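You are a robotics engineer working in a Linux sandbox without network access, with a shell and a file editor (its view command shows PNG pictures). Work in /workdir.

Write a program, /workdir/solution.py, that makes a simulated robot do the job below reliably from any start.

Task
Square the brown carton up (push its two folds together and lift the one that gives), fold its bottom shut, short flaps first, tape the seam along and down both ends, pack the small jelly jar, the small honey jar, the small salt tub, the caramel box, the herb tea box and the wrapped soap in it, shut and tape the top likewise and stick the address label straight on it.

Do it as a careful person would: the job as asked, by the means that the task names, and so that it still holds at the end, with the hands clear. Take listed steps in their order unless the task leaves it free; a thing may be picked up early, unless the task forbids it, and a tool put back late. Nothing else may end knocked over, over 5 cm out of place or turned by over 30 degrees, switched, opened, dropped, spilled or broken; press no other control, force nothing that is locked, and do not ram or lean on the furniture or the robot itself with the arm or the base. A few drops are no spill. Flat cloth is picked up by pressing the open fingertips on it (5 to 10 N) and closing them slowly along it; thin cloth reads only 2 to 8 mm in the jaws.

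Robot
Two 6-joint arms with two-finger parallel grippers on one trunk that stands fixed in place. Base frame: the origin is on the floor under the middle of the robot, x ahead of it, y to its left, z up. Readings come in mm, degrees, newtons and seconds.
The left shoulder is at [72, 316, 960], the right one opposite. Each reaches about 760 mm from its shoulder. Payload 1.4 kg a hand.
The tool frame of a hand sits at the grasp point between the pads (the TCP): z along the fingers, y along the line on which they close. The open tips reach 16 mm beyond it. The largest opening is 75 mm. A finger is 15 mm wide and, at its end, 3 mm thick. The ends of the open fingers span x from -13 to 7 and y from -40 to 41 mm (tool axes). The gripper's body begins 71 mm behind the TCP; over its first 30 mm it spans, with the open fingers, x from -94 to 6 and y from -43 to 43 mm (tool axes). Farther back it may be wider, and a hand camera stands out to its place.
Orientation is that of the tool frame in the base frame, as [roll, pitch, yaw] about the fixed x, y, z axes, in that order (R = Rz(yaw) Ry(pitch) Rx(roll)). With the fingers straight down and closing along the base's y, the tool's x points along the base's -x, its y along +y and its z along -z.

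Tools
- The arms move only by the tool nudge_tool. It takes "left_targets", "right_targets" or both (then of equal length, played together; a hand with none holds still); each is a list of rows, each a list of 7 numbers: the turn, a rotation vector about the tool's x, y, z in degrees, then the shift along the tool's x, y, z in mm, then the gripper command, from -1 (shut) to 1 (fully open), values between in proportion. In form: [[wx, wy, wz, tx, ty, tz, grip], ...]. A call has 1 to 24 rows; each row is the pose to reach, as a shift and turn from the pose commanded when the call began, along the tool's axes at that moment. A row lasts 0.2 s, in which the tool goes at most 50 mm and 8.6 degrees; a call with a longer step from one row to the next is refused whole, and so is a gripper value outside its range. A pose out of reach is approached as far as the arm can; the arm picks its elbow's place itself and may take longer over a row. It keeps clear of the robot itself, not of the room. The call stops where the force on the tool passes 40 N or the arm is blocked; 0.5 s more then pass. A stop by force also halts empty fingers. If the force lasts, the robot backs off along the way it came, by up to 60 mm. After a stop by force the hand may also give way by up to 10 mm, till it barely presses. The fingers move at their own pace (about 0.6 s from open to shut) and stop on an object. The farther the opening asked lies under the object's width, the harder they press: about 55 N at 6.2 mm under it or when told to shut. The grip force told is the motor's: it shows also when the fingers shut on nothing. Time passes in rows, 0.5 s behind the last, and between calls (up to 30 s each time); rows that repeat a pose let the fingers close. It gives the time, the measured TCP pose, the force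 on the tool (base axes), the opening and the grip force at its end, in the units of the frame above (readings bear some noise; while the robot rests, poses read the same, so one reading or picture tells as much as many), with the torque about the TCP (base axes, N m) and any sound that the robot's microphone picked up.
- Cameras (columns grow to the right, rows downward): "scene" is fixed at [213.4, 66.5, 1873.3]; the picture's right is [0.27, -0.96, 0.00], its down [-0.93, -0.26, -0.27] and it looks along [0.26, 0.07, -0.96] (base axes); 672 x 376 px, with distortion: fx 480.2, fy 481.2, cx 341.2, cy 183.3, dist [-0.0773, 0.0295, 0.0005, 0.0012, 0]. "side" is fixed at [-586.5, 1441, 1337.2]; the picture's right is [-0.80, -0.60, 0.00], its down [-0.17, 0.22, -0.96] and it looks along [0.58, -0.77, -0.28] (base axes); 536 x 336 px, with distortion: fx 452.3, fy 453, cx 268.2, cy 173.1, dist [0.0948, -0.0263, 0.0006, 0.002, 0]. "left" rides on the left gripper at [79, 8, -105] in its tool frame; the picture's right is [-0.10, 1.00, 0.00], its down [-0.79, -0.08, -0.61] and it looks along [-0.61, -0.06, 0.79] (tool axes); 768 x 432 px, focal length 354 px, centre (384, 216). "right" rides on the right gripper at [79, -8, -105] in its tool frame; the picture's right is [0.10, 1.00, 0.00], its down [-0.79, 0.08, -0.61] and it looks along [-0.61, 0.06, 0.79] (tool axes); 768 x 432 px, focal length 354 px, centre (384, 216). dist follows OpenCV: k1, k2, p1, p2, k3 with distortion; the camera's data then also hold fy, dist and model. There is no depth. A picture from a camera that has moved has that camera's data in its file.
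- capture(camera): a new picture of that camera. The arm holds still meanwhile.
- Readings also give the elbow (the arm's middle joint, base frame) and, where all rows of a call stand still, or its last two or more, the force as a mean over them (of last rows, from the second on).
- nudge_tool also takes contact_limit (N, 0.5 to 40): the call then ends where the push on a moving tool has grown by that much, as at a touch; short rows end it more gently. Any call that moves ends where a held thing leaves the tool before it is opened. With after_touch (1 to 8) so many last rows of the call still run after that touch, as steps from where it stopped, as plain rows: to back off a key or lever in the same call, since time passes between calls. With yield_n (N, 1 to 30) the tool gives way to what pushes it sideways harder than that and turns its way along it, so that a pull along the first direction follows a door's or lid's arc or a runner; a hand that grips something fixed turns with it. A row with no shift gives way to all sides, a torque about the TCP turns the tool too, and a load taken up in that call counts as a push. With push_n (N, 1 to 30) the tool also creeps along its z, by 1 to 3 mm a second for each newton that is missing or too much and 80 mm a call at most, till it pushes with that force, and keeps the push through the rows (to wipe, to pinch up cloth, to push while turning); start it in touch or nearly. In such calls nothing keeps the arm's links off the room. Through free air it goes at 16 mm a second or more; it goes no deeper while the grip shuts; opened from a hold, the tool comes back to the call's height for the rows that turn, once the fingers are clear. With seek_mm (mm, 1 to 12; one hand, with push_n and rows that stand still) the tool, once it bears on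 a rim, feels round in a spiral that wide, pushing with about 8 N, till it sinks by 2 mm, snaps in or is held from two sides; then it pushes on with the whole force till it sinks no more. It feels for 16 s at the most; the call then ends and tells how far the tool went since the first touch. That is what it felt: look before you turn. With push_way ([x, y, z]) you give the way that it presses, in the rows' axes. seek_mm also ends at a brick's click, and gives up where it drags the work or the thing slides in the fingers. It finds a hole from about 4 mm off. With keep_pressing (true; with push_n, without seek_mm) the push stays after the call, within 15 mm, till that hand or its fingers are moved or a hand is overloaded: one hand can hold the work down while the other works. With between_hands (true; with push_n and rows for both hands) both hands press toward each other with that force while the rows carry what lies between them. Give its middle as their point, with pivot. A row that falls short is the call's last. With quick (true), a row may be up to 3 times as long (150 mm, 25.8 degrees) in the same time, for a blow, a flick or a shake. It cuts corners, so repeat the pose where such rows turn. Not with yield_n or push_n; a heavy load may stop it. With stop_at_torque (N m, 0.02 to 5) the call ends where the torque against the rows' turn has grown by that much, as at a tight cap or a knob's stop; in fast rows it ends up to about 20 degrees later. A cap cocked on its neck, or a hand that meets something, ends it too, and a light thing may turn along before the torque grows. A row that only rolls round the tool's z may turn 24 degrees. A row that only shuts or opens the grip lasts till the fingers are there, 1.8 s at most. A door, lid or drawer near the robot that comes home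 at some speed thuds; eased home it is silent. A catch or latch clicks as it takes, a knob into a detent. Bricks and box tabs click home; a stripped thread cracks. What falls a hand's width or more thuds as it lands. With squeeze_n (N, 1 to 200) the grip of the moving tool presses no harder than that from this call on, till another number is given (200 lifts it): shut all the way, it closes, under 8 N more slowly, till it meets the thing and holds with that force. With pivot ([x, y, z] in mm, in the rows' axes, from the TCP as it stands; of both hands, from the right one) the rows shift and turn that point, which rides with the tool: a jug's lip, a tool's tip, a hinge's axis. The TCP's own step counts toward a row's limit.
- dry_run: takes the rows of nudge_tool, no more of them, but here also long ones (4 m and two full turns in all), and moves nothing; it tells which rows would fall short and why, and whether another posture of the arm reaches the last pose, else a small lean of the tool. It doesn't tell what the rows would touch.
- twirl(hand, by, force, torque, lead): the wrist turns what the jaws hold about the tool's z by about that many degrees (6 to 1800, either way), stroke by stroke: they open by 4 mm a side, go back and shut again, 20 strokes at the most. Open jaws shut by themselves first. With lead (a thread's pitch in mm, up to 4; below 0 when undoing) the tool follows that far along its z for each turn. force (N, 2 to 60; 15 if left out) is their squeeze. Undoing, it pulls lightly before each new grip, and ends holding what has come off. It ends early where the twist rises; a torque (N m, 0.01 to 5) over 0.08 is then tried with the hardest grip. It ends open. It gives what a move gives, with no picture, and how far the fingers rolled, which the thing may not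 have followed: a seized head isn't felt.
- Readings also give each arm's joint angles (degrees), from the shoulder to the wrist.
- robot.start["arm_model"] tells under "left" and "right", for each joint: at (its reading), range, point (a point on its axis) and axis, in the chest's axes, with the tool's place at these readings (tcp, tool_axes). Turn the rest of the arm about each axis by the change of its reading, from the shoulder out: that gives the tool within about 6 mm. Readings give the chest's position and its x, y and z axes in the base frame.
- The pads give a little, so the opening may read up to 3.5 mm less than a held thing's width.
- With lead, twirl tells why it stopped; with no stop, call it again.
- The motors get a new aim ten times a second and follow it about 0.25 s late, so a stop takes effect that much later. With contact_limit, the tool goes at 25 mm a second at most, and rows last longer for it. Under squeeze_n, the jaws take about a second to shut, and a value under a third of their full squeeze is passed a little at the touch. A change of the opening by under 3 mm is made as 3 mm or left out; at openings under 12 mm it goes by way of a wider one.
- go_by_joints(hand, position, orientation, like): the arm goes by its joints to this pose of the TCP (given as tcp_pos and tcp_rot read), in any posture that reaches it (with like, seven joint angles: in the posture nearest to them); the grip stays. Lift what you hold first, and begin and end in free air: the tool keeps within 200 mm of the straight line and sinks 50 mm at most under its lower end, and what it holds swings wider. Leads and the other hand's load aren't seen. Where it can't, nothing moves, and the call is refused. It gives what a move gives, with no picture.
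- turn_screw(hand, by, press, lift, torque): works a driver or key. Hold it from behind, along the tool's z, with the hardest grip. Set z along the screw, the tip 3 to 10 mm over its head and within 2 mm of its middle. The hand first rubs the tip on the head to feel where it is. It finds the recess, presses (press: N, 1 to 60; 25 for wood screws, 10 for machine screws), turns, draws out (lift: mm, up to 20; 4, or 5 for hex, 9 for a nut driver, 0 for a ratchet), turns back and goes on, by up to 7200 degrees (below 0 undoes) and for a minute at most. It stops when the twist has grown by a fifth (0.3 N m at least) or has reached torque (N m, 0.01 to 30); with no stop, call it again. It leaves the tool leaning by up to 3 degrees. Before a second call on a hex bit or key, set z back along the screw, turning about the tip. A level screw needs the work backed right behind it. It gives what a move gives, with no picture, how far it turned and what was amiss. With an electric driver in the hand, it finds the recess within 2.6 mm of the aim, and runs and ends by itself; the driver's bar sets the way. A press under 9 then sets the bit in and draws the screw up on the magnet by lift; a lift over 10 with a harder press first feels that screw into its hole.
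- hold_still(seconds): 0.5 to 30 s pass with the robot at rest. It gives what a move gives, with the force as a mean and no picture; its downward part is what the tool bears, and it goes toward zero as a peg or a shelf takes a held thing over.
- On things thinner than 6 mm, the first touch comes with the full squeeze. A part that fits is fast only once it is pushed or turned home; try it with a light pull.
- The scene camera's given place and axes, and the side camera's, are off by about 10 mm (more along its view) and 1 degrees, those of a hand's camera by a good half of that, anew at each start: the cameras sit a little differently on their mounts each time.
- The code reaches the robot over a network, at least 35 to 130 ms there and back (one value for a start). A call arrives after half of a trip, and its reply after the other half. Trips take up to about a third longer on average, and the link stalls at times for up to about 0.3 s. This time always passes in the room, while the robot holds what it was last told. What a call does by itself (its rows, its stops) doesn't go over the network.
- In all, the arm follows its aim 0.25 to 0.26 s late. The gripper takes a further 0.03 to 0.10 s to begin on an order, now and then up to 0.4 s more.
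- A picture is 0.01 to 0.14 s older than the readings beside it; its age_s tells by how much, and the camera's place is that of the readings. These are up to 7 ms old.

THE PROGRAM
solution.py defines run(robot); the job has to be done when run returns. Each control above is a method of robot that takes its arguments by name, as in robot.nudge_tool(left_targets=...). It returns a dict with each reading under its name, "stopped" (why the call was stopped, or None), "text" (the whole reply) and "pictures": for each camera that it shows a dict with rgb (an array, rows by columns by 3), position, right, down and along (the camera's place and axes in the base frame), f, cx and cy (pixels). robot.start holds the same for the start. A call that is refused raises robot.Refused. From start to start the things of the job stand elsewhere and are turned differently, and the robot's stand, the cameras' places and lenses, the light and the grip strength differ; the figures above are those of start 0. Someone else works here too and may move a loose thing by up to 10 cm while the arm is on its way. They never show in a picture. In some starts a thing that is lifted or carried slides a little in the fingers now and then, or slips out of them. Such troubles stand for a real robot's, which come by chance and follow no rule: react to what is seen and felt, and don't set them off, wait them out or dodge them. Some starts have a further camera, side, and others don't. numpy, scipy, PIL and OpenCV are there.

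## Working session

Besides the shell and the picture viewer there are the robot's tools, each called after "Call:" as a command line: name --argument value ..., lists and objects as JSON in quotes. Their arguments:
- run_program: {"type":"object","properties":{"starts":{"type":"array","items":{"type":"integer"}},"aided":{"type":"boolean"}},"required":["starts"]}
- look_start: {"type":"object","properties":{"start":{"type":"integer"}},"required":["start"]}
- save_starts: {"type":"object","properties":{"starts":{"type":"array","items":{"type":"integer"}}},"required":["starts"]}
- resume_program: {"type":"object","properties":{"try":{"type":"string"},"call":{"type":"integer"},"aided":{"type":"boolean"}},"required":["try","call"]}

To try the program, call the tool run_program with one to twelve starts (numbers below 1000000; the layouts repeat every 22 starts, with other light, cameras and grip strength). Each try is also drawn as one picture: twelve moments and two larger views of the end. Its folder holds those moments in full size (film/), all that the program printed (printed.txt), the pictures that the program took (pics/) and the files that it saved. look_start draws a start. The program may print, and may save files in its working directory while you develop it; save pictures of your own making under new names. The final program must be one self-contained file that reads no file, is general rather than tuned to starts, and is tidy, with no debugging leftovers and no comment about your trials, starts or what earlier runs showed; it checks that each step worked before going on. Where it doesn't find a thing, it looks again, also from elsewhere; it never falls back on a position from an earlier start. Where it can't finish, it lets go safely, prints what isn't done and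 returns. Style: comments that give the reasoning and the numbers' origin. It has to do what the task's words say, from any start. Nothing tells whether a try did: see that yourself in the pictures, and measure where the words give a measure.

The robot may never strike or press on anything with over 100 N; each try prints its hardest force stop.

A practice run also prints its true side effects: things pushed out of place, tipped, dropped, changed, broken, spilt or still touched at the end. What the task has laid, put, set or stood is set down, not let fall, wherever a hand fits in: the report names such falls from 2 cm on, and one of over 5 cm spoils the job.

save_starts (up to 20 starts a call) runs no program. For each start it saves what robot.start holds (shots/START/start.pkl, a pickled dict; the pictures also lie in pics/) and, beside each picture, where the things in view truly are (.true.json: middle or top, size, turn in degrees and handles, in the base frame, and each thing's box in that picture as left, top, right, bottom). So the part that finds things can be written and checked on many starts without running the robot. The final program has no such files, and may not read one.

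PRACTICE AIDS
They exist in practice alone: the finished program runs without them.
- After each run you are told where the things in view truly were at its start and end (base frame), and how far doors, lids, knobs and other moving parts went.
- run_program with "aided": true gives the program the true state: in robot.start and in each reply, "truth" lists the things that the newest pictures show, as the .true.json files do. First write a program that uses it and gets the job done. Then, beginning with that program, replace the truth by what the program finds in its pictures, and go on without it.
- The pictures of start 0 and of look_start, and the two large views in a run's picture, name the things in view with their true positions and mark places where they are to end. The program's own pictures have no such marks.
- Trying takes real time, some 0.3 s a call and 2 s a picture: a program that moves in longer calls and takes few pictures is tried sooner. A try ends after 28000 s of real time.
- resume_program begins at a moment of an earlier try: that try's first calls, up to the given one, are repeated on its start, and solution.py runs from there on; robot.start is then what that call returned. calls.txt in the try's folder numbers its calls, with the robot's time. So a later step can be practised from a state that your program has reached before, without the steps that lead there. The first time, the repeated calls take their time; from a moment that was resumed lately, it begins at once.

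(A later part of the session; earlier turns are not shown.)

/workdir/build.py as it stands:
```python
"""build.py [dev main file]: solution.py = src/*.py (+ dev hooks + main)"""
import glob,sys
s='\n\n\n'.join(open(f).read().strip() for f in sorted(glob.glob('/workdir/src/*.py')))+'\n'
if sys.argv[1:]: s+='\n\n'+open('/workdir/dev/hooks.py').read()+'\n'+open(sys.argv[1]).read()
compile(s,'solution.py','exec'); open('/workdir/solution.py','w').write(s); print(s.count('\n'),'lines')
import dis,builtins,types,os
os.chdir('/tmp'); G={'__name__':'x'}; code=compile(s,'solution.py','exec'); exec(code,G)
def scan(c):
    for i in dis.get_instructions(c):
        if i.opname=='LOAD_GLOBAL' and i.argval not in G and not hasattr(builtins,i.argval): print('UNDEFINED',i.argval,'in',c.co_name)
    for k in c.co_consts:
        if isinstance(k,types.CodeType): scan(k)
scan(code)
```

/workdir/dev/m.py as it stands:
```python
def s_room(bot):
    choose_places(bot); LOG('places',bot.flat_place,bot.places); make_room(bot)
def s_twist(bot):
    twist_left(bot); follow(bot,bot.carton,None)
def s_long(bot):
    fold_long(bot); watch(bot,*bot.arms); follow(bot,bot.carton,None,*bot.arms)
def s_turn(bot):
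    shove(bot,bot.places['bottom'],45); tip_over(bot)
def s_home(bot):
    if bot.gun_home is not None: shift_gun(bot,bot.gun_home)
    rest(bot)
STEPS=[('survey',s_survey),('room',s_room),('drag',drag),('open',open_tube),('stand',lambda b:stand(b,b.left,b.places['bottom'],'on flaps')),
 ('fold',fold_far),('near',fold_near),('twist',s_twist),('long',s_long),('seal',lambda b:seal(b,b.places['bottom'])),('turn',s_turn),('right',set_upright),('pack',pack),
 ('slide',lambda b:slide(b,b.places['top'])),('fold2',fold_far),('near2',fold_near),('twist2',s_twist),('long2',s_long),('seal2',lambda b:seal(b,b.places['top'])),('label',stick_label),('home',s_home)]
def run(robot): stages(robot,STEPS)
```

```bash
cd /workdir; cat src/i_tape.py
```

```text
# =====================================================================================
# Taping. The gun's axes: u from the handle to the roller, v toward the blade, w up as it lies.
# =====================================================================================
# The hand takes the handle from above with its camera toward the roller, leaning 20 degrees to clear the roll.
GUN_GRIP, GUN_GRIP_AT = frame(V(sind(20), 0, -cosd(20)), -Y), V(45, 0, -6)
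ROLLER = V(235, -33, 0)
ROLLER_IN_HAND = (ROLLER - GUN_GRIP_AT) @ GUN_GRIP


def gun_axes(a, angle):
    """The gun upright, to be drawn along -a, with its handle `angle` over the level."""
    u, v = a * cosd(angle) - Z * sind(angle), a * sind(angle) + Z * cosd(angle)
    return np.c_[u, v, np.cross(u, v)]


def gun_hand(carton, along, over, angle):
    """The hand's pose with the roller's middle so far along the seam and so high over the top."""
    a = toward(carton.x[2])
    R = gun_axes(a, angle) @ GUN_GRIP
    return carton.top + a * along + Z * over - R @ ROLLER_IN_HAND, R


def gun_grip(x, grip=(GUN_GRIP_AT, GUN_GRIP)):
    """The hand's pose on the gun as it lies at x."""
    return local(x, grip[0] + Z * Gun.AXIS), rot(Z, x[2]) @ grip[1]


def seize_gun(bot, grip):
    R, gun = bot.right, bot.gun
    for _ in range(4):
        p, A = gun_grip(gun.x, grip)
        bot.go(R, p + Z * 90, R.reaching(A, p + Z * 90), 1)
        if follow(bot, gun, None, R) > 20:
            continue
        p, A = gun_grip(gun.x, grip)
        if R.reach(p, A)[1] < -3:
            return False
        bot.play({R: R.plan([(p + Z * 35, A), (p + Z * 12,), (p,)], step=20)})
        if R.pose()[0][2] < p[2] + 8:
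            bot.play({R: R.plan([(None, None, -1)], rows=6)}, squeeze_n=200)
            if 18 < R.gap < 28:
                balls = V(*[(u, 0, 0, 15) for u in (-50, -25, 0, 25, 50)], *[(*V(133, 25, 0) + c, 28) for c in ring(30, 0, 6)],
                          (235, -33, -16, 14), (235, -33, 16, 14), (195, -15, 0, 26), (90, -20, -24, 18), (140, -28, -24, 14))
                R.held = np.c_[(balls[:, :3] - grip[0]) @ grip[1], balls[:, 3]]
                R.load = 4.3, (V(105, 10, 0) - grip[0]) @ grip[1]
                bot.move(R, p + Z * 45, step=15)
                if R.gap > 18:
                    bot.things.remove(gun)
                    return True
                R.load = R.held = None
        bot.play({R: R.plan([(None, None, 1), (p + Z * 45,)])})
    raise Failed('the tape gun could not be picked up')


def lay_gun(bot, x, grip):
    R, (p, A) = bot.right, gun_grip(x, grip)
    if norm(R.aim[0] - p) > 150:
        bot.go(R, p + Z * 100, R.reaching(A, p + Z * 100))
    bot.play({R: R.plan([(p + Z * 40, A), (p + Z * 15,), (p + Z * 2,)], step=20)})
    R.load = R.held = None
    bot.move(R, p, rows=2)
    bot.move(R, grip=1)
    bot.play({R: R.plan([(p + Z * 40,), (p + Z * 90, R.reaching(A, p + Z * 90))], step=25)})
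    bot.gun.x = x
    bot.things.append(bot.gun)


def rate_gun(bot, xs, grip):
    """The merit of these places of the gun for a grip: the hand's room and reach."""
    ps, As = (V(*part) for part in zip(*[gun_grip(x, grip) for x in xs]))
    return bot.rate(bot.right, ps[:, None] + V(0 * Z, 45 * Z), As[:, None], 75, bot.obstacles(bot.gun), room=10)


def shift_gun(bot, goal):
    """Moves the gun with the camera toward the handle's end. That grip is of no use for taping, but reaches farther."""
    grips = [(V(u, 0, -6), frame(V(sind(lean), 0, -cosd(lean)), Y)) for u in (42, 20, 0) for lean in (20, 30, 40)]
    for _ in range(3):
        grip = max(grips, key=lambda g: rate_gun(bot, (bot.gun.x, goal), g).min() + 0.1 * g[0][0])
        clear_for(bot, bot.right, [gun_grip(x, grip) for x in (bot.gun.x, goal)])
        if seize_gun(bot, grip):
            return lay_gun(bot, goal, grip)
    raise Failed('the tape gun is out of reach')


def handy_place(bot):
    """The place nearest to the gun's own where the taping grip reaches it. The wrist's roll is what limits it."""
    xs = bot.gun.x + grid(np.arange(-140, 21, 10), np.arange(-60, 61, 15), np.arange(0, 46, 5))
    rim_points = V(*[local(x, np.r_[grid((-55, 0, 55), (-12, 12), [30]), ring(55, 30) + V(133, 22, 0), [(245, -45, 30)]]) for x in xs])
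    room = np.minimum(distance(rim_points, bot.obstacles(bot.gun)).min(1), distance(rim_points, work_zone(bot)[2:]).min(1) - 10)
    merit = np.minimum(rate_gun(bot, xs, (GUN_GRIP_AT, GUN_GRIP)), 17) * 3 + np.minimum(room, 15) \
        - 0.05 * norm((xs - bot.gun.x) * V(1, 1, 3))
    return xs[merit.argmax()]


def take_gun(bot):
    R, gun = bot.right, bot.gun
    for _ in range(3):
        if min(R.reach(p + Z * rise, A)[1] for p, A in [gun_grip(gun.x)] for rise in (0, 45)) < 2:
            bot.gun_home = gun.x.copy() if bot.gun_home is None else bot.gun_home
            shift_gun(bot, handy_place(bot))
        if seize_gun(bot, (GUN_GRIP_AT, GUN_GRIP)):
            return lift(bot, R, height=60)
    raise Failed('the tape gun is out of reach')


def put_gun(bot):
    lay_gun(bot, bot.gun.x, (GUN_GRIP_AT, GUN_GRIP))


def beside_gun(bot, spots, Rs, gap, force, strokes):
    """Of all these places for the left fingertips and tool axes, the pair that leaves the gun most room.

    strokes: the gun's poses with their pushes. The controller minds the arms as commanded, that is, bent by their pushes.
    """
    L, R = bot.arms
    a = toward(bot.carton.x[2])
    qs = [R.reach(*gun_hand(bot.carton, *pose))[0] for pose, _ in strokes]
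    bent = [arm_balls(1, q + R.deflection(q, (a * push[0] + Z * push[1], ROLLER_IN_HAND)), 24) for q, (_, push) in zip(qs, strokes)]
    spots, Rs = np.repeat(spots, len(Rs), 0), np.tile(Rs, (len(spots), 1, 1))
    merit = bot.rate(L, (spots - Rs @ TIP)[:, None] + V(0 * Z, 40 * Z), Rs[:, None], gap, bot.obstacles(bot.carton),
                     other=[np.concatenate(part) for part in zip(*map(R.balls, qs))])
    merit += -20 * Rs[:, 2, 2] - 6 * np.arange(len(spots)) / len(spots)

    def apart(i):
        q = L.reach(spots[i] - Rs[i] @ TIP, Rs[i])[0]
        middles, radii = arm_balls(-1, q + L.deflection(q, (-force * Z, TIP)), gap)
        return min((norm(middles[:, None] - m) - radii[:, None] - r).min() for m, r in bent)

    best = max(merit.argsort()[-60:], key=lambda i: merit[i] + min(apart(i), 45))
    LOG('beside', merit[best], apart(best), spots[best], Rs[best][:, 2])
    return spots[best], Rs[best]


def hold_shut(bot):
    """The left fingertips press one long flap each down, near the near end, and come together as the flaps sink."""
    L, carton = bot.left, bot.carton
    az = carton.x[2]
    Rs = V(*[frame(toward(az + skew) * sind(lean) - Z * cosd(lean), toward(az + skew + 90))
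             for skew in (0, -15, 15, -30) for lean in (20, 30, 40, 50)])
    spot, A = beside_gun(bot, carton.top - toward(az) * V([60], [75]), Rs, 50, 20,
                         (((END - 16, 12, 80), (0, -11)), ((45, 12, 85), (0, -11))))
    bot.go(L, spot + Z * 70, A, 1, point=TIP)
    bot.play({L: L.plan([(spot + Z * height, None, opening(gap), -Z * force) for height, gap, force in
                         ((40, 75, 2), (28, 72, 7), (18, 65, 10), (10, 55, 13), (3, 48, 16), (0, 44, 20))], TIP, rows=2)})
    carton.expect(left=90, right=90, far=90, near=90)
    if L.at(TIP)[2] > spot[2] + 10:
        raise Failed('the long flaps do not lie flat')


def roller(bot):
    """Where the roller's middle is: along the seam, to its left, and over the top."""
    return (bot.right.at(ROLLER_IN_HAND) - bot.carton.top) @ rot(Z, bot.carton.x[2])


def swing(bot, *poses):
    """Takes the roller through free air by way of these poses: along the seam, over the top, the handle's angle."""
    L, R = bot.arms
    plans = {R: R.plan([(p + A @ ROLLER_IN_HAND, A, None, 0 * X) for pose in poses for p, A in [gun_hand(bot.carton, *pose)]],
                       ROLLER_IN_HAND, step=15)}
    bot.play({**plans, L: L.plan([(None, None, None, Z * L.pushing[2])], TIP, rows=2)})


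def guide(bot, pose, push):
    """Takes the roller to a pose with a push (along the seam, up). Tells its error."""
    L, R, a = bot.left, bot.right, toward(bot.carton.x[2])
    p, A = gun_hand(bot.carton, *pose)

    def answer(force):  # the left hand takes most of the level push, which would tip the carton
        return L.plan([(None, None, None, Z * L.pushing[2] - 0.7 * force * LEVEL)], TIP, rows=2)

    bot.creep(R, [(p + A @ ROLLER_IN_HAND, A, None, a * push[0] + Z * push[1])], ROLLER_IN_HAND,
              answer if L.pushing[2] < -5 else None, most=20, rows=2, rolling=norm(push) > 2, slack=4)
    return roller(bot) - V(pose[0], 0, pose[1])


def roll(bot, path, push, cut=0):
    """Lands the roller on a face, presses it along a path of poses and lifts it off. Tells how much deeper the face lay.

    On so soft an arm one newton throws the roller 15 mm, so it touches before it pushes, and rounds no edge while it does.
    With `cut`, the handle is tilted on by so much at the end, which sets the blade on the tape.
    """
    path, inward, bot.heard = V(*path), np.r_[unit(V(*push)), 0], ''
    poses = [pose for old, new in zip(path, path[1:]) for pose in
             np.linspace(old, new, 2 + int(norm((new - old) * V(1, 1, 2)) / 21))[1:]]
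    poses += [path[-1] + Z * cut * share for share in (0.5, 1) if cut]
    for strength in (1, 1.1, 1.25):
        for depth, force in ((-8, 0), (4, 0.3), (4, 0.3), (0, 0.3 * norm(V(*push))), (0, 0.6 * norm(V(*push)))):
            guide(bot, path[0] + inward * depth, inward * force)
        for pose in [path[0]] + poses:
            error = guide(bot, pose, V(*push) * strength)
            if norm(error) > 24:
                break
        swing(bot, pose, pose - inward * 10)
        if norm(error) <= 24 and 'rip' in bot.heard:
            return error[::2] @ inward[:2]
        swing(bot, pose - inward * 25, path[0] - inward * 25)
    raise Failed('the tape did not take')


def brace(bot):
    """The left hand presses on the top, clear of the gun, so that the carton stands the push on its near wall."""
    L, carton = bot.left, bot.carton
    _, a, n, _ = carton.placed(carton.x)
    Rs = V(*[leaning(tilt, carton.x[2] + az, carton.x[2] + camera) for tilt in (20, 30, 40) for az in (-80, -60, -40, -20, 0)
             for camera in range(90, 271, 30)])
    spot, A = beside_gun(bot, carton.top + grid((0, 10), (20, 0, 40), [0]) @ V(n, a, Z), Rs, 0, 18,
                         (((-END, -16, 38), (0, 0)), ((-END, -16, 38), (10, 0)), ((-END, DOWN, 60), (0, 0))))
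    bot.go(L, spot + Z * 35, A, -1, point=TIP)
    bot.play({L: L.plan([(spot, None, None, -2 * Z), (None, None, None, -18 * Z)], TIP, rows=3)})


END = LONG / 2 + CARD + 12  # the roller's middle when it bears on an end wall
DOWN = -58  # the tape is to go 50 mm down each end


def tape(bot):
    """Draws one strip up the far wall, along the seam and down the near wall, and cuts it there.

    Tape comes off the roll, with a rip, only where the roller presses: with 14 N on the springy flaps, 8 N on a wall.
    """
    L, R, carton = bot.left, bot.right, bot.carton
    hold_shut(bot)
    st(bot)
    bot.go(R, *gun_hand(carton, END + 20, 25, 65))
    swing(bot, (END + 18, -30, 80), (END + 18, DOWN, 96))
    deeper = roll(bot, ((END, DOWN, 96), (END, -6, 90)), (-8, 0))
    carton.x[:2] -= toward(carton.x[2])[:2] * np.clip(deeper, -8, 8)
    gt(bot)
    swing(bot, (END + 8, 18, 86), (END - 12, 24, 84))
    roll(bot, ((99, 12, 82), (60, 12, 82)), (0, -11))
    gt(bot)
    lift(bot, L, height=50)
    rest(bot, L)
    roll(bot, ((62, 12, 78), (0, 12, 65), (-50, 12, 52), (-100, 12, 45)), (0, -15))
    gt(bot)


def tape_near(bot):
    L = bot.left
    swing(bot, (-END + 4, 23, 42), (-END - 12, 14, 40), (-END - 12, -16, 38))
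    brace(bot)
    gt(bot)
    roll(bot, ((-END, -16, 38), (-END, DOWN, 38)), (9, 0), cut=22)
    gt(bot)
    swing(bot, (-END - 28, DOWN + 10, 52))
    lift(bot, L, height=50)
    rest(bot, L)


def warmth(warm, green, bright):
    return np.clip(warm, 0, 1)


def peek(bot):
    """A picture of the far wall, which faces away from all cameras but one that the right hand holds out."""
    R, carton = bot.right, bot.carton
    _, a, n, _ = carton.placed(carton.x)
    Rs = V(*[tool(ahead, aside, spin) for ahead in (10, 25, 40) for aside in (0, 20, 40) for spin in (60, 80, 100)])
    ps = carton.top + grid((130, 170, 210), (-190, -150, -110), (40, 90)) @ V(a, n, Z)
    ps, Rs = np.repeat(ps, len(Rs), 0), np.tile(Rs, (len(ps), 1, 1))
    sight = unit(carton.top + a * LONG / 2 - Z * 30 - ps - Rs @ V(79, -8, -105))
    # The fingers hide the lower half of the picture, so the wall is to lie near this ray, which is in its upper half.
    aim = np.degrees(np.arccos((sight * (Rs @ unit(V(-0.42, 0, 0.91)))).sum(1)))
    best = (bot.rate(R, ps[:, None], Rs[:, None], 75, bot.obstacles(), 25, False) - 60 * sight @ a - np.maximum(aim - 10, 0)).argmax()
    bot.go(R, ps[best], Rs[best], 1)
    return bot.look(R)


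def bare(bot):
    """The number of places on the seam and on the end walls that show no tape.

    Tape is at least 0.1 warmer than the card beside it, in any light. Half of that will do, in any one view.
    """
    carton, views = bot.carton, [peek(bot)]
    watch(bot, *bot.arms)
    follow(bot, carton, None, *bot.arms)
    views += [bot.look(camera) for camera in (None, *bot.arms)]
    turn, count = rot(Z, carton.x[2]), 0
    places = [(X * along, Z) for along in range(-90, 91, 20)]
    places += [(X * end * (LONG / 2 + CARD) - Z * down, X * end) for end in (1, -1) for down in (18, 34)]
    log = []
    for place, normal in places:
        points, contrasts = carton.top + (place + grid([0], np.arange(-60, 61, 4), [0])) @ turn.T, [0]
        for view in views:
            values, seen = view.sample(view.map(warmth), points)
            if (seen[:19].all() or seen[12:].all()) and unit(view.eye - points[15]) @ turn @ normal > 0.15:
                contrasts.append((np.median(values[12:19]) - np.percentile(values[seen], 20)) / FULL)
        count += max(contrasts) < 0.05
        log.append(int(100 * max(contrasts)))
    LOG('   tape', *log)
    return count


def seal(bot, place):
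    """Tapes the folded flaps, with another strip if the first has left gaps."""
    for _ in range(2):
        shove(bot, place)
        take_gun(bot)
        follow(bot, bot.carton, None, bot.left)
        tape(bot)
        tape_near(bot)
        put_gun(bot)
        follow(bot, bot.carton, None, *bot.arms)
        if not bare(bot):
            return
    raise Failed('the tape does not cover the seam and its ends')
```

```bash
cd /workdir; cat src/k_pack.py src/l_label.py; cat dev/sm.sh dev/l1.sh dev/ed.py; ls runs | tail -30
```

```text
# =====================================================================================
# Packing. The hand has to go 12 cm down between the standing flaps. Each arm fills the row along its own
# long wall, with its camera outside that flap. The ends of a row are reached by setting the item down
# tilted: let go, it settles outward. The low soap needs the whole hand inside.
# =====================================================================================
FLOOR = 8.0  # the top of the shut flaps
# Each item's place along the seam and left of it, and the camera's heading against the seam.
CELLS = {'jelly jar': (76, 42, 90), 'honey jar': (-72, 42, 90), 'salt tub': (2, 46, 90),
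         'caramel box': (-72, -42, -90), 'herb tea box': (70, -42, -90), 'soap': (0, -30, 180)}


def climb(x, steps, merit):
    """Improves x by these steps, one or two at a time, for as long as merit(rows of x) grows."""
    moves = np.r_[np.zeros((1, len(x))), np.diag(steps), -np.diag(steps)]
    moves = np.unique((moves[:, None] + moves).reshape(-1, len(x)), axis=0)
    best = -np.inf
    while (merits := merit(x + moves)).max() > best + 0.01:
        x, best = x + moves[merits.argmax()], merits.max()
    return x, best


def lining(bot):
    """What the hand may meet in the carton."""
    walls, flaps, _ = bot.carton.panels(bot.carton.x)
    return walls + flaps + [block(local(bot.carton.x, (a, n, FLOOR + size[2] / 2)), size / 2, rot(Z, bot.carton.x[2]))
                            for a, n, size in bot.packed]


def stowing(bot, arm, item, lean, width):
    """The best way to stand the item near its cell: its merit, the place, and the pinch and tool axes at release."""
    carton, blocks, cell = bot.carton, lining(bot), V(*CELLS[item.name])

    def poses(x):  # x: place (2), the camera's heading, the tilt of the item's top (2), the height of release
        tilt = np.c_[x[:, 3:5], 0 * x[:, 0]] @ rot(Z, carton.x[2]).T + 1e-6 * X
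        T, edge = rv(np.cross(Z, tilt)), unit(tilt) * width / 2
        foot = local(carton.x, np.c_[x[:, :2], FLOOR + abs(x[:, 5])])
        pinch = foot + edge + np.einsum('kij,kj->ki', T, Z * (item.size[2] - DEPTH) - edge)
        return foot, pinch, T @ rv(Z * (carton.x[2] + x[:, 2:3] + 180)) @ tool(lean)

    def merit(x):
        foot, pinch, Rs = poses(x)
        hand = bot.rate(arm, (pinch - Rs @ PINCH)[:, None], Rs[:, None], width + 8, blocks, 8, False, ((), ()), 2)
        tilt = norm(x[:, 3:5])
        return hand + 2 * np.minimum(distance(foot + Z * 20, blocks) - item.size[0] / 2, 4) - 0.25 * norm(x[:, :2] - cell[:2]) \
            - abs(x[:, 2] - cell[2]) * (0.02 if item.round else 0.2) - 0.1 * tilt - 2 * np.maximum(tilt - 22, 0) \
            - 0.3 * abs(x[:, 5]) - 3 * np.maximum(abs(x[:, 5]) - 12, 0)

    starts = [np.r_[cell, -cell[0] / 4, across, 4] for across in (-10, 0, 10)]
    x, best = max((climb(x, (2, 2, 5, 2, 2, 2), merit) for x in starts), key=lambda found: found[1])
    DEV['x'] = x
    return (best, x[:2], *(part[0] for part in poses(x[None])[1:]))


def way_out(bot, arm, item, pinch, R, gap):
    """Poses from the release up to where the item clears the flaps. The hand leans as its reach requires."""
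    ways, blocks = [(pinch, R), (pinch - R[:, 2] * 20, R)], lining(bot)
    shifts, turns = grid((-7, 0, 7), (-7, 0, 7), [22]), grid((-5, 0, 5), (-5, 0, 5), [0])
    shifts, turns = np.repeat(shifts, 9, 0), np.tile(turns, (9, 1))
    while ways[-1][0][2] < bot.carton.top[2] + FLAP + item.size[2]:
        ps, Rs = ways[-1][0] + shifts, rv(turns) @ ways[-1][1]
        merit = bot.rate(arm, (ps - Rs @ PINCH)[:, None], Rs[:, None], gap, blocks, 15, False, ((), ()))
        i = (merit - 0.1 * norm(shifts * LEVEL) - 0.1 * norm(turns)).argmax()
        ways.append((ps[i], Rs[i]))
    return ways


def stow(bot, item):
    arm, carton, rated = hand_for(bot, item), bot.carton, {}

    def merit(R):
        key = round(np.degrees(np.arcsin(-R[2, 0]))), round(width_in(item, R))
        if key not in rated:
            rated[key] = stowing(bot, arm, item, *key)[0]
        return rated[key]

    def merits():
        Rs = grips(item)
        Rs = Rs[abs(Rs[:, 2, 0]) < sind(25)]
        return Rs, rate_grips(bot, arm, item, Rs, item.p), V(*map(merit, Rs))

    def choose():
        Rs, taking, placing = merits()
        return Rs[(taking + placing).argmax()]

    def way_in():
        R = item.grasp[0]
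        width = width_in(item, R)
        m, place, pinch, R = stowing(bot, arm, item, np.degrees(np.arcsin(-R[2, 0])), width)
        LOG('   stow', item.name, round(m), DEV['x'])
        return place, way_out(bot, arm, item, pinch, R, width + 8)[::-1]

    if merits()[1].max() < 22:  # the steep hand doesn't get at it where it stands
        set_aside(bot, item, packing_zone(bot))
    take(bot, arm, item, choose)
    width = width_in(item, item.grasp[0])
    hover(bot, carton, lambda: {arm: way_in()[1][0]}, None, PINCH, [bot.other(arm)])
    place, ways = way_in()
    if arm.gap > width - 8:
        bot.play({arm: arm.plan(ways, PINCH, step=16)})
    short = arm.at(PINCH)[2] - ways[-1][0][2]
    LOG('   short', round(short), 'gap', arm.gap)
    arm.load = arm.held = None
    bot.play({arm: arm.plan([(None, None, opening(width + 9))])}, squeeze_n=200)
    bot.play({arm: arm.plan(ways[-2::-1], PINCH, step=25)})
    bot.packed.append((*place, item.size))
    it(bot)


def packing_zone(bot):
    return [block(local(bot.carton.x, 0 * X), (150, 130, 99), rot(Z, bot.carton.x[2]))]


def pack(bot):
    bot.packed = []
    for name in CELLS:
        item = next(item for item in bot.items if item.name == name)
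        while (first := easiest(bot, [item])) is not item:
            set_aside(bot, first, packing_zone(bot) + [block(item.p, (70, 70, 99))])
        watch(bot, bot.other(hand_for(bot, item)))
        stow(bot, item)
    watch(bot, *bot.arms)
# =====================================================================================
# The label. It is taken by the end that overhangs its feeder, and laid along one long flap as the instructions show.
# =====================================================================================
FREE = 99.0  # its length beyond the fingertips
SAG = 13.0  # how much steeper than the fingers it hangs
SPOT = V(0, 33, 0)  # its middle on the carton's top


def label_axes(az, lean, side):
    return frame(toward(az) * cosd(lean) - Z * sind(lean), side * Z)


def take_label(bot):
    """Takes the label over the carton. Tells on which side of the hand its face is."""
    L, label, carton = bot.left, bot.label, bot.carton

    def way(lean, side):
        p, d = local(label.x, (57 - FREE, 0, label.height)), toward(label.x[2])
        return V(p - d * 28 + Z * 8, p - d * 18, p, p + d * 15 + Z * 60, p + d * 15 + Z * 110), label_axes(label.x[2], lean, side)

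    def merit(lean, side):
        ps, R = way(lean, side)
        return bot.rate(L, (ps - R @ TIP)[None], R, 36, bot.obstacles(label))[0] - 0.3 * lean

    for _ in range(3):
        lean, side = max(((lean, side) for lean in range(15, 46, 5) for side in (1, -1)), key=lambda choice: merit(*choice))
        hover(bot, label, lambda: {L: (way(lean, side)[0][0], way(lean, side)[1])}, opening(36), TIP)
        ps, R = way(lean, side)
        bot.play({L: L.plan([(p, R) for p in ps[1:3]], TIP, step=10)})
        bot.play({L: L.plan([(None, None, -1)])}, squeeze_n=200)
        bot.play({L: L.plan([(p,) for p in ps[3:]], TIP, step=12)})
        L.held = V(*[(*(TIP + V(x, 0, z)), 22) for x in (-20, 20) for z in (20, 50, 80)])
        hover(bot, carton, lambda: {L: (over_label(carton, 30 + SAG) + Z * 25, label_axes(carton.x[2], 30, side))}, None, TIP,
              [bot.right])
        total, count = sightings([bot.look()], white, local(label.x, label.probes()[0][0]))
        LOG('   feeder', total.sum(), count.sum())
        if total.sum() <= 0.3 * count.sum():
            return side
        L.held = None
    raise Failed('the label did not come off its feeder')


def on_top(carton, along, left=0, up=0):
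    """A point given from the middle of the label's place."""
    return carton.top + rot(Z, carton.x[2]) @ (SPOT + V(along, left, up))


def over_label(carton, slope):
    """The fingertips' place when the label's far end is on its spot and the label rises from there at this slope."""
    return on_top(carton, 57 - FREE * cosd(slope), up=3 + FREE * sind(slope))


def lay_label(bot, side):
    """The far end touches first. From then on the fingers come down round it, so that the label neither drags nor buckles.

    The right fingertips hold it while the left ones slip off.
    """
    L, R, carton = bot.left, bot.right, bot.carton
    lt(bot, 'scene', 'right')
    bot.play({L: L.plan([(over_label(carton, slope), label_axes(carton.x[2], 30, side)) for slope in (30 + SAG, 35, 26, 17, 9, 2)],
                        TIP, rows=3)})
    L.held = None
    A = R.reaching(leaning(30, carton.x[2] + 120, carton.x[2] - 60), on_top(carton, 40), on_top(carton, 40, up=35), point=TIP)
    bot.go(R, on_top(carton, 40, up=35), A, -1, point=TIP)
    bot.play({R: R.plan([(on_top(carton, 40), None, None, -2 * Z), (None, None, None, -8 * Z)], TIP, rows=3)})
    bot.move(L, over_label(carton, 2) + Z * 6, grip=opening(14), point=TIP, rows=3)
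    bot.move(L, over_label(carton, 2) + Z * 8 - toward(carton.x[2]) * 45, point=TIP, step=8)
    lift(bot, L, R, height=30)
    lt(bot, 'scene', 'left')


def rub_label(bot, side):
    """Rubs the label on in lines as wide as a finger. That would drag the carton, so the right hand weighs it down."""
    L, R, carton = bot.left, bot.right, bot.carton
    A, drag, spot = label_axes(carton.x[2], 45, side), -2 * toward(carton.x[2]), on_top(carton, 75, -75)
    bot.move(R, spot + Z * 25, R.reaching(R.aim[1], spot, point=TIP), point=TIP)
    bot.play({R: R.plan([(spot, None, None, -2 * Z), (None, None, None, -18 * Z)], TIP, rows=3)})
    spot = R.at(TIP)
    for left in (0, 15, -15, 30, -30):
        bot.move(L, on_top(carton, 52, left, 18), A, -1, point=TIP)
        bot.play({L: L.plan([(on_top(carton, 52, left, 1), A, None, -Z), (None, None, None, -5 * Z)]
                            + [(on_top(carton, along, left, 1), None, None, drag - 5 * Z) for along in (25, 0, -25, -52)]
                            + [(on_top(carton, -58, left, 18), None, None, 0 * X)], TIP, rows=2)})
        if norm(R.at(TIP) - spot) > 10:
            break
    lift(bot, L, R, height=40)
    watch(bot, L, R)
    lt(bot, 'scene', 'left', 'right')


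def stick_label(bot):
    shove(bot, bot.places['top'], 60)
    side = take_label(bot)
    lay_label(bot, side)
    rub_label(bot, side)
    follow(bot, bot.carton, None, *bot.arms)
    stuck = Label(bot.carton.top[2] - TABLE)
    seen = stuck.confirm([bot.look(camera) for camera in (None, *bot.arms)], [], on_top(bot.carton, 0) * LEVEL + Z * bot.carton.x[2])
    LOG('   label', seen, stuck.support, stuck.x - bot.carton.x[:3])
    if not seen or abs(stuck.x[2] - bot.carton.x[2]) > 8:
        raise Failed('the label does not lie straight on the carton')
#!/bin/bash
# summary of a run: last stage, failure, oddities
for f in /workdir/runs/${1}*/log.txt; do d=$(dirname $f); echo "== $(basename $d) $(grep CKPT $f | tail -1 | cut -d' ' -f2,4,6) $(grep FAILED $f | cut -c1-150)"; grep -E '^ *(tape [0-9]|label [TF]|!)' $f | sed -E 's/ +/ /g' | cut -c1-100 | head -${2:-6}; done
#!/bin/bash
# l1.sh run start from-pattern [to-pattern]
sed -n "/${3:-.}/,/${4:-^ZZZ}/p" /workdir/runs/${1}_start${2}/log.txt | sed -E 's/\[ +/[/g; s/ +/ /g; s/\. / /g; s/\.\]/]/g; s/ sc [0-9.]+//; s/ err None//; s/ cpu [0-9.]+//; s/ c \[[^;]*;//; s/ tilt None//; s/<[a-z_]+//; s/ [a-z]+=0\b//g; s/ [a-z]+=-0\b//g; s/^(#[0-9]+) t[0-9]+/\1/' | cut -c1-170
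def sub(f,a,b):
    f='/workdir/src/'+f+'.py' if '/' not in f else f
    s=open(f).read(); assert s.count(a)==1,(f,a[:60],s.count(a)); open(f,'w').write(s.replace(a,b))
def cut(f,a,b,new):
    """replaces from a up to (not including) b; b None = end"""
    f='/workdir/src/'+f+'.py' if '/' not in f else f
    s=open(f).read(); assert s.count(a)==1,(f,a[:60],s.count(a)); i=s.index(a); j=len(s) if b is None else s.index(b,i+1)
    open(f,'w').write(s[:i]+new+s[j:])
076_start1
077_start1
078_start1
079_start1
080_start1
081_start1
082_start1
083_start1
084_start1
085_start1
086_start1
087_start1
088_start1
089_start1
090_start1
091_start1
092_start1
093_start1
094_start0
094_start10
094_start11
094_start12
094_start2
094_start3
094_start4
094_start5
094_start6
094_start7
094_start8
094_start9
```

```bash
cd /workdir; dev/l1.sh 094 3 "CKPT seal" | head -50; echo; dev/l1.sh 094 4 "CKPT seal" | head -50; grep -h "^places" runs/094*/log.txt
```

```text
CKPT seal call 211 t 273
#212 go | r [339 -90 834] e[0 1 0] f[0.9 2 -3.1] g0
#213 shove | r [347 -72 833] e[1 0 -1] f[0.8 1.3 -1.6] g0
#214 shove | r [352 -62 835] e[0 -1 0] f[0.6 1.8 -1.9] g0
#215 shove | r [351 -60 834] e[0 0 -1] f[0.8 1.9 -1.6] g0
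#216 shove | r [353 -59 835] e[1 0 1] f[0.8 2 -1.7] g0
#217 shove | r [343 -78 834] e[-2 0 -1] f[-0.6 -2.2 3.1] g0
#218 go | r [306 -234 986] e[-1 -1 0] f[-0.7 -1 3.3] g75
 saw carton [458 -16 -26 88 81 80 49 57] moved 8 sup 0.91/373 bb=45 fb=53 lb=89 rb=88 ft=1 bw=92 lw=88
#222 go | r [514 -378 818] e[0 -2 1] f[0.7 0.2 -0.2] g75
 saw tape gun [484 -417 53] moved 4 sup 0.84/163 err [-3.8 -1.9 0.6] 
#225 seize_gun | r [511 -379 726] e[-2 0 -1] f[0.1 0.1 0.2] g75
#226 seize_gun | r [513 -379 725] e[0 0 -2] f[-0.4 0 0.4] g22
#227 seize_gun | r [511 -380 768] e[-2 -1 -4] f[-1 -0.4 2.3] g22
#228 lift | r [515 -381 831] e[1 -2 -1] f[-0.9 -0.1 1.8] g22
 saw carton [457 -20 -26 88 79 76 47 55] moved 5 sup 0.89/246 bb=45 fb=53 lb=89 ft=1 bw=92 lw=88
beside 52.13300807568878 66.62544195209301 [402.9 5.8 899 ] [0.5 -0.2 -0.9]
#231 go | l [401 4 969] e[-2 -2 0] f[0.8 -0.1 -0.5] g75
#232 hold_shut | l [395 6 900] e[-8 0 2] f[2.7 -1.3 -24.7] g44
 TRUE cin [449, -16, 891] yaw -24.0; bb=90 fb=90 lb=90 rb=90 bw=92 lw=88
#235 go | r [552 -40 1101] e[-1 2 -7] f[0.8 -0.1 0.2] g22
 roller [139 -0 -1] f [0 -0 0] gun ('true', [141.0, 3.0, -3.0], 92) [449, -16, 891] yaw -24.0; bb=90 fb=90 lb=90 rb=90 
FAILED seal the tape did not take

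CKPT seal call 205 t 266
#206 go | r [332 -105 834] e[-1 -1 0] f[0.8 2.8 -3.1] g0
#207 shove | r [339 -85 833] e[-1 0 -1] f[0.9 2 -2 ] g0
#208 shove | r [345 -73 834] e[2 1 0] f[0.9 1.9 -1.9] g0
#209 shove | r [347 -62 835] e[0 1 0] f[0.5 1.2 -1.3] g0
#210 shove | r [347 -59 834] e[-1 -2 0] f[0.7 2.3 -2.9] g0
#211 shove | r [349 -57 834] e[1 0 0] f[1 2.5 -2.6] g0
#212 shove | r [341 -76 833] e[-1 0 -1] f[-1.1 -2.8 3.3] g0
#213 go | r [308 -234 989] e[2 -1 2] f[-0.5 -0.7 1.8] g75
 saw carton [454 -10 -26 90 88 84 48 56] moved 14 sup 0.90/406 cin [450, -14, 891] yaw -26.0; bb=45 fb=52 lb=87 rb=87 ft=1 bw=90 lw=90
#217 go | r [523 -445 818] e[0 1 1] f[-0.3 -0.2 0.9] g75
 saw tape gun [489 -485 47] moved 4 sup 0.87/178 err [-4.6 0.2 0.7] 
#220 seize_gun | r [520 -449 728] e[-2 1 1] f[0.6 0 -0.3] g75
#221 seize_gun | r [520 -449 726] e[-2 1 -1] f[0.3 -0 -0 ] g22
#222 seize_gun | r [518 -450 769] e[-4 0 -3] f[-1.1 -0.2 2.3] g22
#223 lift | r [523 -453 831] e[1 -3 -1] f[-0.7 -0.1 1.9] g22
 saw carton [454 -16 -26 89 88 83 46 56] moved 6 sup 0.89/251 cin [450, -14, 891] yaw -26.0; bb=45 fb=52 lb=87 lt=1 bw=90 lw=90
beside 52.13300807568878 51.33012665103233 [399.7 10.6 899 ] [0.4 -0.2 -0.9]
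#226 go | l [400 12 969] e[0 2 0] f[0.5 -0.3 -0.2] g75
#227 hold_shut | l [397 12 905] e[-3 2 6] f[2.3 -1.4 -25.6] g45
 TRUE bb=90 fb=90 lb=90 rb=90 lt=1 bw=90 lw=90
#230 go | r [550 -37 1104] e[0 2 -3] f[0.2 0.2 0.7] g22
 roller [137 2 1] f [0 -0 -1] gun ('true', [135.0, 2.0, -1.0], 92) bb=90 fb=90 lb=90 rb=90 
 ! 249 stopped in row 2 (right hand): the arm was blocked; the commanded pose is now the measured one heard: snap
FAILED seal the tape did not take
places [ 450.   -5. -106.] {'bottom': array([450., -25., -29.]), 'packing': array([460.,   5., -33.]), 'top': array([510.,  25., -33.])}
places [ 435.  -35. -114.] {'bottom': array([430.,   5., -29.]), 'packing': array([440.,  15., -33.]), 'top': array([490.,  55., -37.])}
places [480. -65. -98.] {'bottom': array([470., -25., -29.]), 'packing': array([470.,  -5., -37.]), 'top': array([510., -35., -33.])}
places [495. -20. -82.] {'bottom': array([450., -25., -29.]), 'packing': array([460.,   5., -33.]), 'top': array([500., -15., -33.])}
places [480. -65. -98.] {'bottom': array([480., -25., -29.]), 'packing': array([480.,  -5., -37.]), 'top': array([510., -35., -33.])}
places [ 420.  -50. -114.] {'bottom': array([450., -25., -29.]), 'packing': array([460.,   5., -33.]), 'top': array([510., -35., -33.])}
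places [ 435.  -95. -106.] {'bottom': array([450., -25., -29.]), 'packing': array([460.,   5., -33.]), 'top': array([520., -35., -29.])}
places [ 435. -125. -106.] {'bottom': array([430., -15., -29.]), 'packing': array([430.,   5., -33.]), 'top': array([440.,  35., -25.])}
places [480. -50. -98.] {'bottom': array([450., -25., -29.]), 'packing': array([460.,   5., -33.]), 'top': array([510., -35., -33.])}
places [480. -65. -98.] {'bottom': array([490., -35., -29.]), 'packing': array([500.,  -5., -37.]), 'top': array([520., -35., -29.])}
places [ 450.  -65. -106.] {'bottom': array([450., -25., -29.]), 'packing': array([450.,   5., -33.]), 'top': array([510., -15., -33.])}
places [ 435.   40. -106.] {'bottom': array([430.,  45., -25.]), 'packing': array([440.,  55., -33.]), 'top': array([480.,  55., -37.])}
```

```bash
cd /workdir; cat dev/m.py > dev/m_r.py; echo "DEV['rolllog']=1
STEPS=STEPS[:10]" >> dev/m_r.py; python3 build.py dev/m_r.py
```

```text
2632 lines
```

Call:
resume_program --try "094_start3" --call 211 --aided true

```text
start 3: the program ran to its end; ended at 360 s after 64 calls; force stops 0; side effects: parcel back bottom is still touched; parcel front bottom is still touched; parcel gun is still touched; picture: runs/095_start3/film.png
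truly, at the start (base frame, mm): brown carton middle [364.0, 57.0, 722.0], turned -78.0 degrees; small jelly jar middle [370.0, 397.0, 751.0], turned -86.0 degrees; brown carton inside top [320.0, 47.0, 798.0], turned -78.0 degrees; small honey jar middle [318.0, 269.0, 751.0], turned -157.0 degrees; small salt tub middle [610.0, 220.0, 750.0], turned 178.0 degrees; caramel box middle [320.0, -263.0, 750.0], turned -111.0 degrees; herb tea box middle [301.0, -369.0, 752.0], turned -13.0 degrees; wrapped soap middle [303.0, -492.0, 737.0], turned 139.0 degrees; address label middle [504.0, 385.0, 795.0], turned -78.0 degrees; brown carton back bottom flap middle [309.0, -109.0, 731.0], turned to 0.0 degrees (shut 90.0, open 0.0); brown carton back wall middle [396.0, -90.0, 731.0], turned to 178.0 degrees (shut 90.0, open 0.0); brown carton left wall middle [356.0, 91.0, 728.0], turned to 2.0 degrees (shut 90.0, open 0.0); brown carton left top flap middle [439.0, 109.0, 728.0], turned to 0.0 degrees (shut 90.0, open 0.0); brown carton left bottom flap middle [273.0, 73.0, 728.0], turned to 0.0 degrees (shut 90.0, open 0.0); brown carton front top flap middle [451.0, 76.0, 722.0], turned to 0.0 degrees (shut 90.0, open 0.0); brown carton front bottom flap middle [277.0, 38.0, 722.0], turned to 0.0 degrees (shut 90.0, open 0.0)
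truly, at the end (base frame, mm): brown carton middle [418.0, -87.0, 846.0], turned -24.0 degrees; small jelly jar middle [370.0, 397.0, 751.0], turned -86.0 degrees; brown carton inside top [449.0, -17.0, 891.0], turned -24.0 degrees; small honey jar middle [363.0, 290.0, 751.0], turned -158.0 degrees; small salt tub middle [440.0, 532.0, 750.0], turned 179.0 degrees; caramel box middle [410.0, -546.0, 750.0], turned -110.0 degrees; herb tea box middle [301.0, -369.0, 752.0], turned -13.0 degrees; wrapped soap middle [303.0, -492.0, 737.0], turned 139.0 degrees; address label middle [504.0, 385.0, 795.0], turned -78.0 degrees; brown carton left bottom flap middle [385.0, 11.0, 893.0], turned to 90.0 degrees (shut 90.0, open 0.0); brown carton left wall middle [351.0, 28.0, 846.0], turned to 87.4 degrees (shut 90.0, open 0.0); red tape gun middle [569.0, -76.0, 1080.0], turned -14.0 degrees; brown carton front bottom flap middle [434.0, -52.0, 897.0], turned to 90.3 degrees (shut 90.0, open 0.0); brown carton back bottom flap middle [471.0, 16.0, 897.0], turned to 90.3 degrees (shut 90.0, open 0.0); brown carton back wall middle [487.0, 50.0, 846.0], turned to 92.6 degrees (shut 90.0, open 0.0); brown carton left top flap middle [351.0, 28.0, 762.0], turned to 0.2 degrees (shut 90.0, open 0.0)
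truly, parts that move: brown carton back bottom flap turns from 90 (shut) to 0 (open) degrees: 0 at the start, -1.4 to 90.3 on the way, 90.3 at the end; brown carton back wall turns from 90 (shut) to 0 (open) degrees: 178 at the start, 45 to 178 on the way, 92.6 at the end; brown carton left wall turns from 90 (shut) to 0 (open) degrees: 2 at the start, 2 to 135 on the way, 87.4 at the end; brown carton left top flap turns from 90 (shut) to 0 (open) degrees: 0 at the start, 0 to 0.2 on the way, 0.2 at the end; brown carton left bottom flap turns from 90 (shut) to 0 (open) degrees: 0 at the start, -3.7 to 119.3 on the way, 90 at the end; brown carton front top flap turns from 90 (shut) to 0 (open) degrees: 0 at the start, -0.1 to 7 on the way, 0.8 at the end; brown carton front bottom flap turns from 90 (shut) to 0 (open) degrees: 0 at the start, 0 to 90.3 on the way, 90.3 at the end; brown carton back top flap turns from 90 (shut) to 0 (open) degrees: 0 at the start, -5.8 to 4.7 on the way, -0.3 at the end
FAILED seal Failed('the tape did not take')
```

```bash
cd /workdir; dev/l1.sh 095 3 "hold_shut" | cut -c1-110 | head -75
```

```text
#231 go | l [402 3 968] e[-2 -2 -1] f[1 -0.3 -0.6] g75
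#232 hold_shut | l [396 6 901] e[-7 0 3] f[2.8 -1.4 -25.1] g44
 TRUE cin [449, -17, 891] yaw -24.0; bb=90 fb=90 lb=90 rb=90 bw=93 lw=87
#235 go | r [552 -42 1101] e[-2 2 -7] f[1.7 0.6 0.1] g22
 r 236 [139 -3 -56] e [-5 -3 2] p [0 0 0] L [-67 -3 2]
 r 237 [129 -3 -70] e [-5 -3 -12] p [0 0 -0] L [-67 -5 2]
 r 238 [122 2 -57] e [-0 2 1] p [0 0 1] L [-67 -4 1]
 r 239 [121 1 -60] e [-1 1 -2] p [0 0 1] L [-67 -4 2]
 r 240 [120 1 -53] e [-6 1 5] p [-2 -0 1] L [-67 -3 1]
 ! 241 heard: rip
 r 241 [123 1 -50] e [-3 1 8] p [-5 -0 1] L [-66 -4 3]
 r 242 [123 -1 -51] e [-3 -1 7] p [-8 0 -0] L [-66 -3 3]
 r 243 [122 -3 -51] e [-4 -3 -10] p [-8 0 -1] L [-66 -3 3]
 ! 244 heard: rip
 r 244 [121 0 -29] e [-5 0 -5] p [-8 0 -0] L [-66 -3 3]
 ! 245 heard: rip
 r 245 [121 -0 -11] e [-5 -0 -5] p [-8 0 1] L [-66 -3 3]
 r 246 [137 2 2] e [1 2 8] p [0 0 0] L [-67 -3 3]
 roller [142 2 2] f [0 0 -0] gun ('true', [142.0, 5.0, 0.0], 92) [449, -17, 891] yaw -24.0; bb=90 fb=90 lb=90 
 r 248 [113 -1 20] e [-1 -1 -4] p [0 0 0] L [-62 -3 2]
 r 249 [97 -0 18] e [-2 -0 -2] p [0 -0 0] L [-62 -3 2]
 r 250 [101 4 12] e [2 4 4] p [0 -0 0] L [-62 -4 2]
 r 251 [102 4 12] e [3 4 4] p [0 -0 0] L [-62 -4 2]
 ! 252 heard: rip
 r 252 [100 -3 16] e [1 -3 4] p [-0 -1 -3] L [-62 -4 2]
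 r 253 [103 -2 17] e [4 -2 5] p [-0 -1 -7] L [-62 -4 2]
 r 254 [105 0 20] e [6 0 8] p [-0 -0 -11] L [-62 -3 2]
 r 255 [105 2 20] e [26 2 8] p [-1 -0 -11] L [-62 -3 2]
 r 256 [79 -2 21] e [-1 -2 -1] p [0 0 0] L [-62 -3 2]
 r 257 [96 -1 36] e [-3 -1 -1] p [0 0 0] L [-62 -3 2]
 r 258 [97 -2 15] e [-2 -2 -5] p [0 0 0] L [-62 -3 2]
 r 259 [102 3 12] e [3 3 4] p [0 0 0] L [-62 -3 2]
 r 260 [102 3 12] e [3 3 4] p [0 -0 -0] L [-62 -3 2]
 r 261 [102 1 15] e [3 1 3] p [-0 -0 -3] L [-62 -3 2]
 r 262 [104 -0 16] e [5 -0 4] p [-0 -0 -7] L [-62 -3 2]
 r 263 [107 1 21] e [8 1 9] p [-0 -0 -12] L [-62 -3 1]
 r 264 [106 3 21] e [26 3 9] p [-1 -1 -12] L [-62 -3 1]
 r 265 [77 -2 18] e [-2 -2 -4] p [0 0 0] L [-62 -3 2]
 r 266 [96 -1 36] e [-3 -1 -1] p [0 0 0] L [-62 -3 2]
 r 267 [96 -2 14] e [-3 -2 -6] p [0 0 0] L [-62 -4 2]
 r 268 [102 3 12] e [3 3 4] p [0 0 0] L [-62 -4 2]
 r 269 [102 3 12] e [3 3 4] p [0 -0 -0] L [-62 -3 2]
 r 270 [102 0 15] e [3 0 3] p [-0 -0 -3] L [-62 -3 2]
 r 271 [103 2 17] e [4 2 5] p [-0 -0 -7] L [-62 -4 2]
 r 272 [108 2 22] e [9 2 10] p [-0 -1 -14] L [-62 -3 1]
 r 273 [106 2 21] e [27 2 9] p [-1 -1 -14] L [-62 -3 1]
 r 274 [77 -3 18] e [-2 -3 -4] p [0 0 0] L [-62 -4 2]
 r 275 [96 -2 35] e [-3 -2 -2] p [0 0 0] L [-62 -4 2]
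FAILED seal the tape did not take
```

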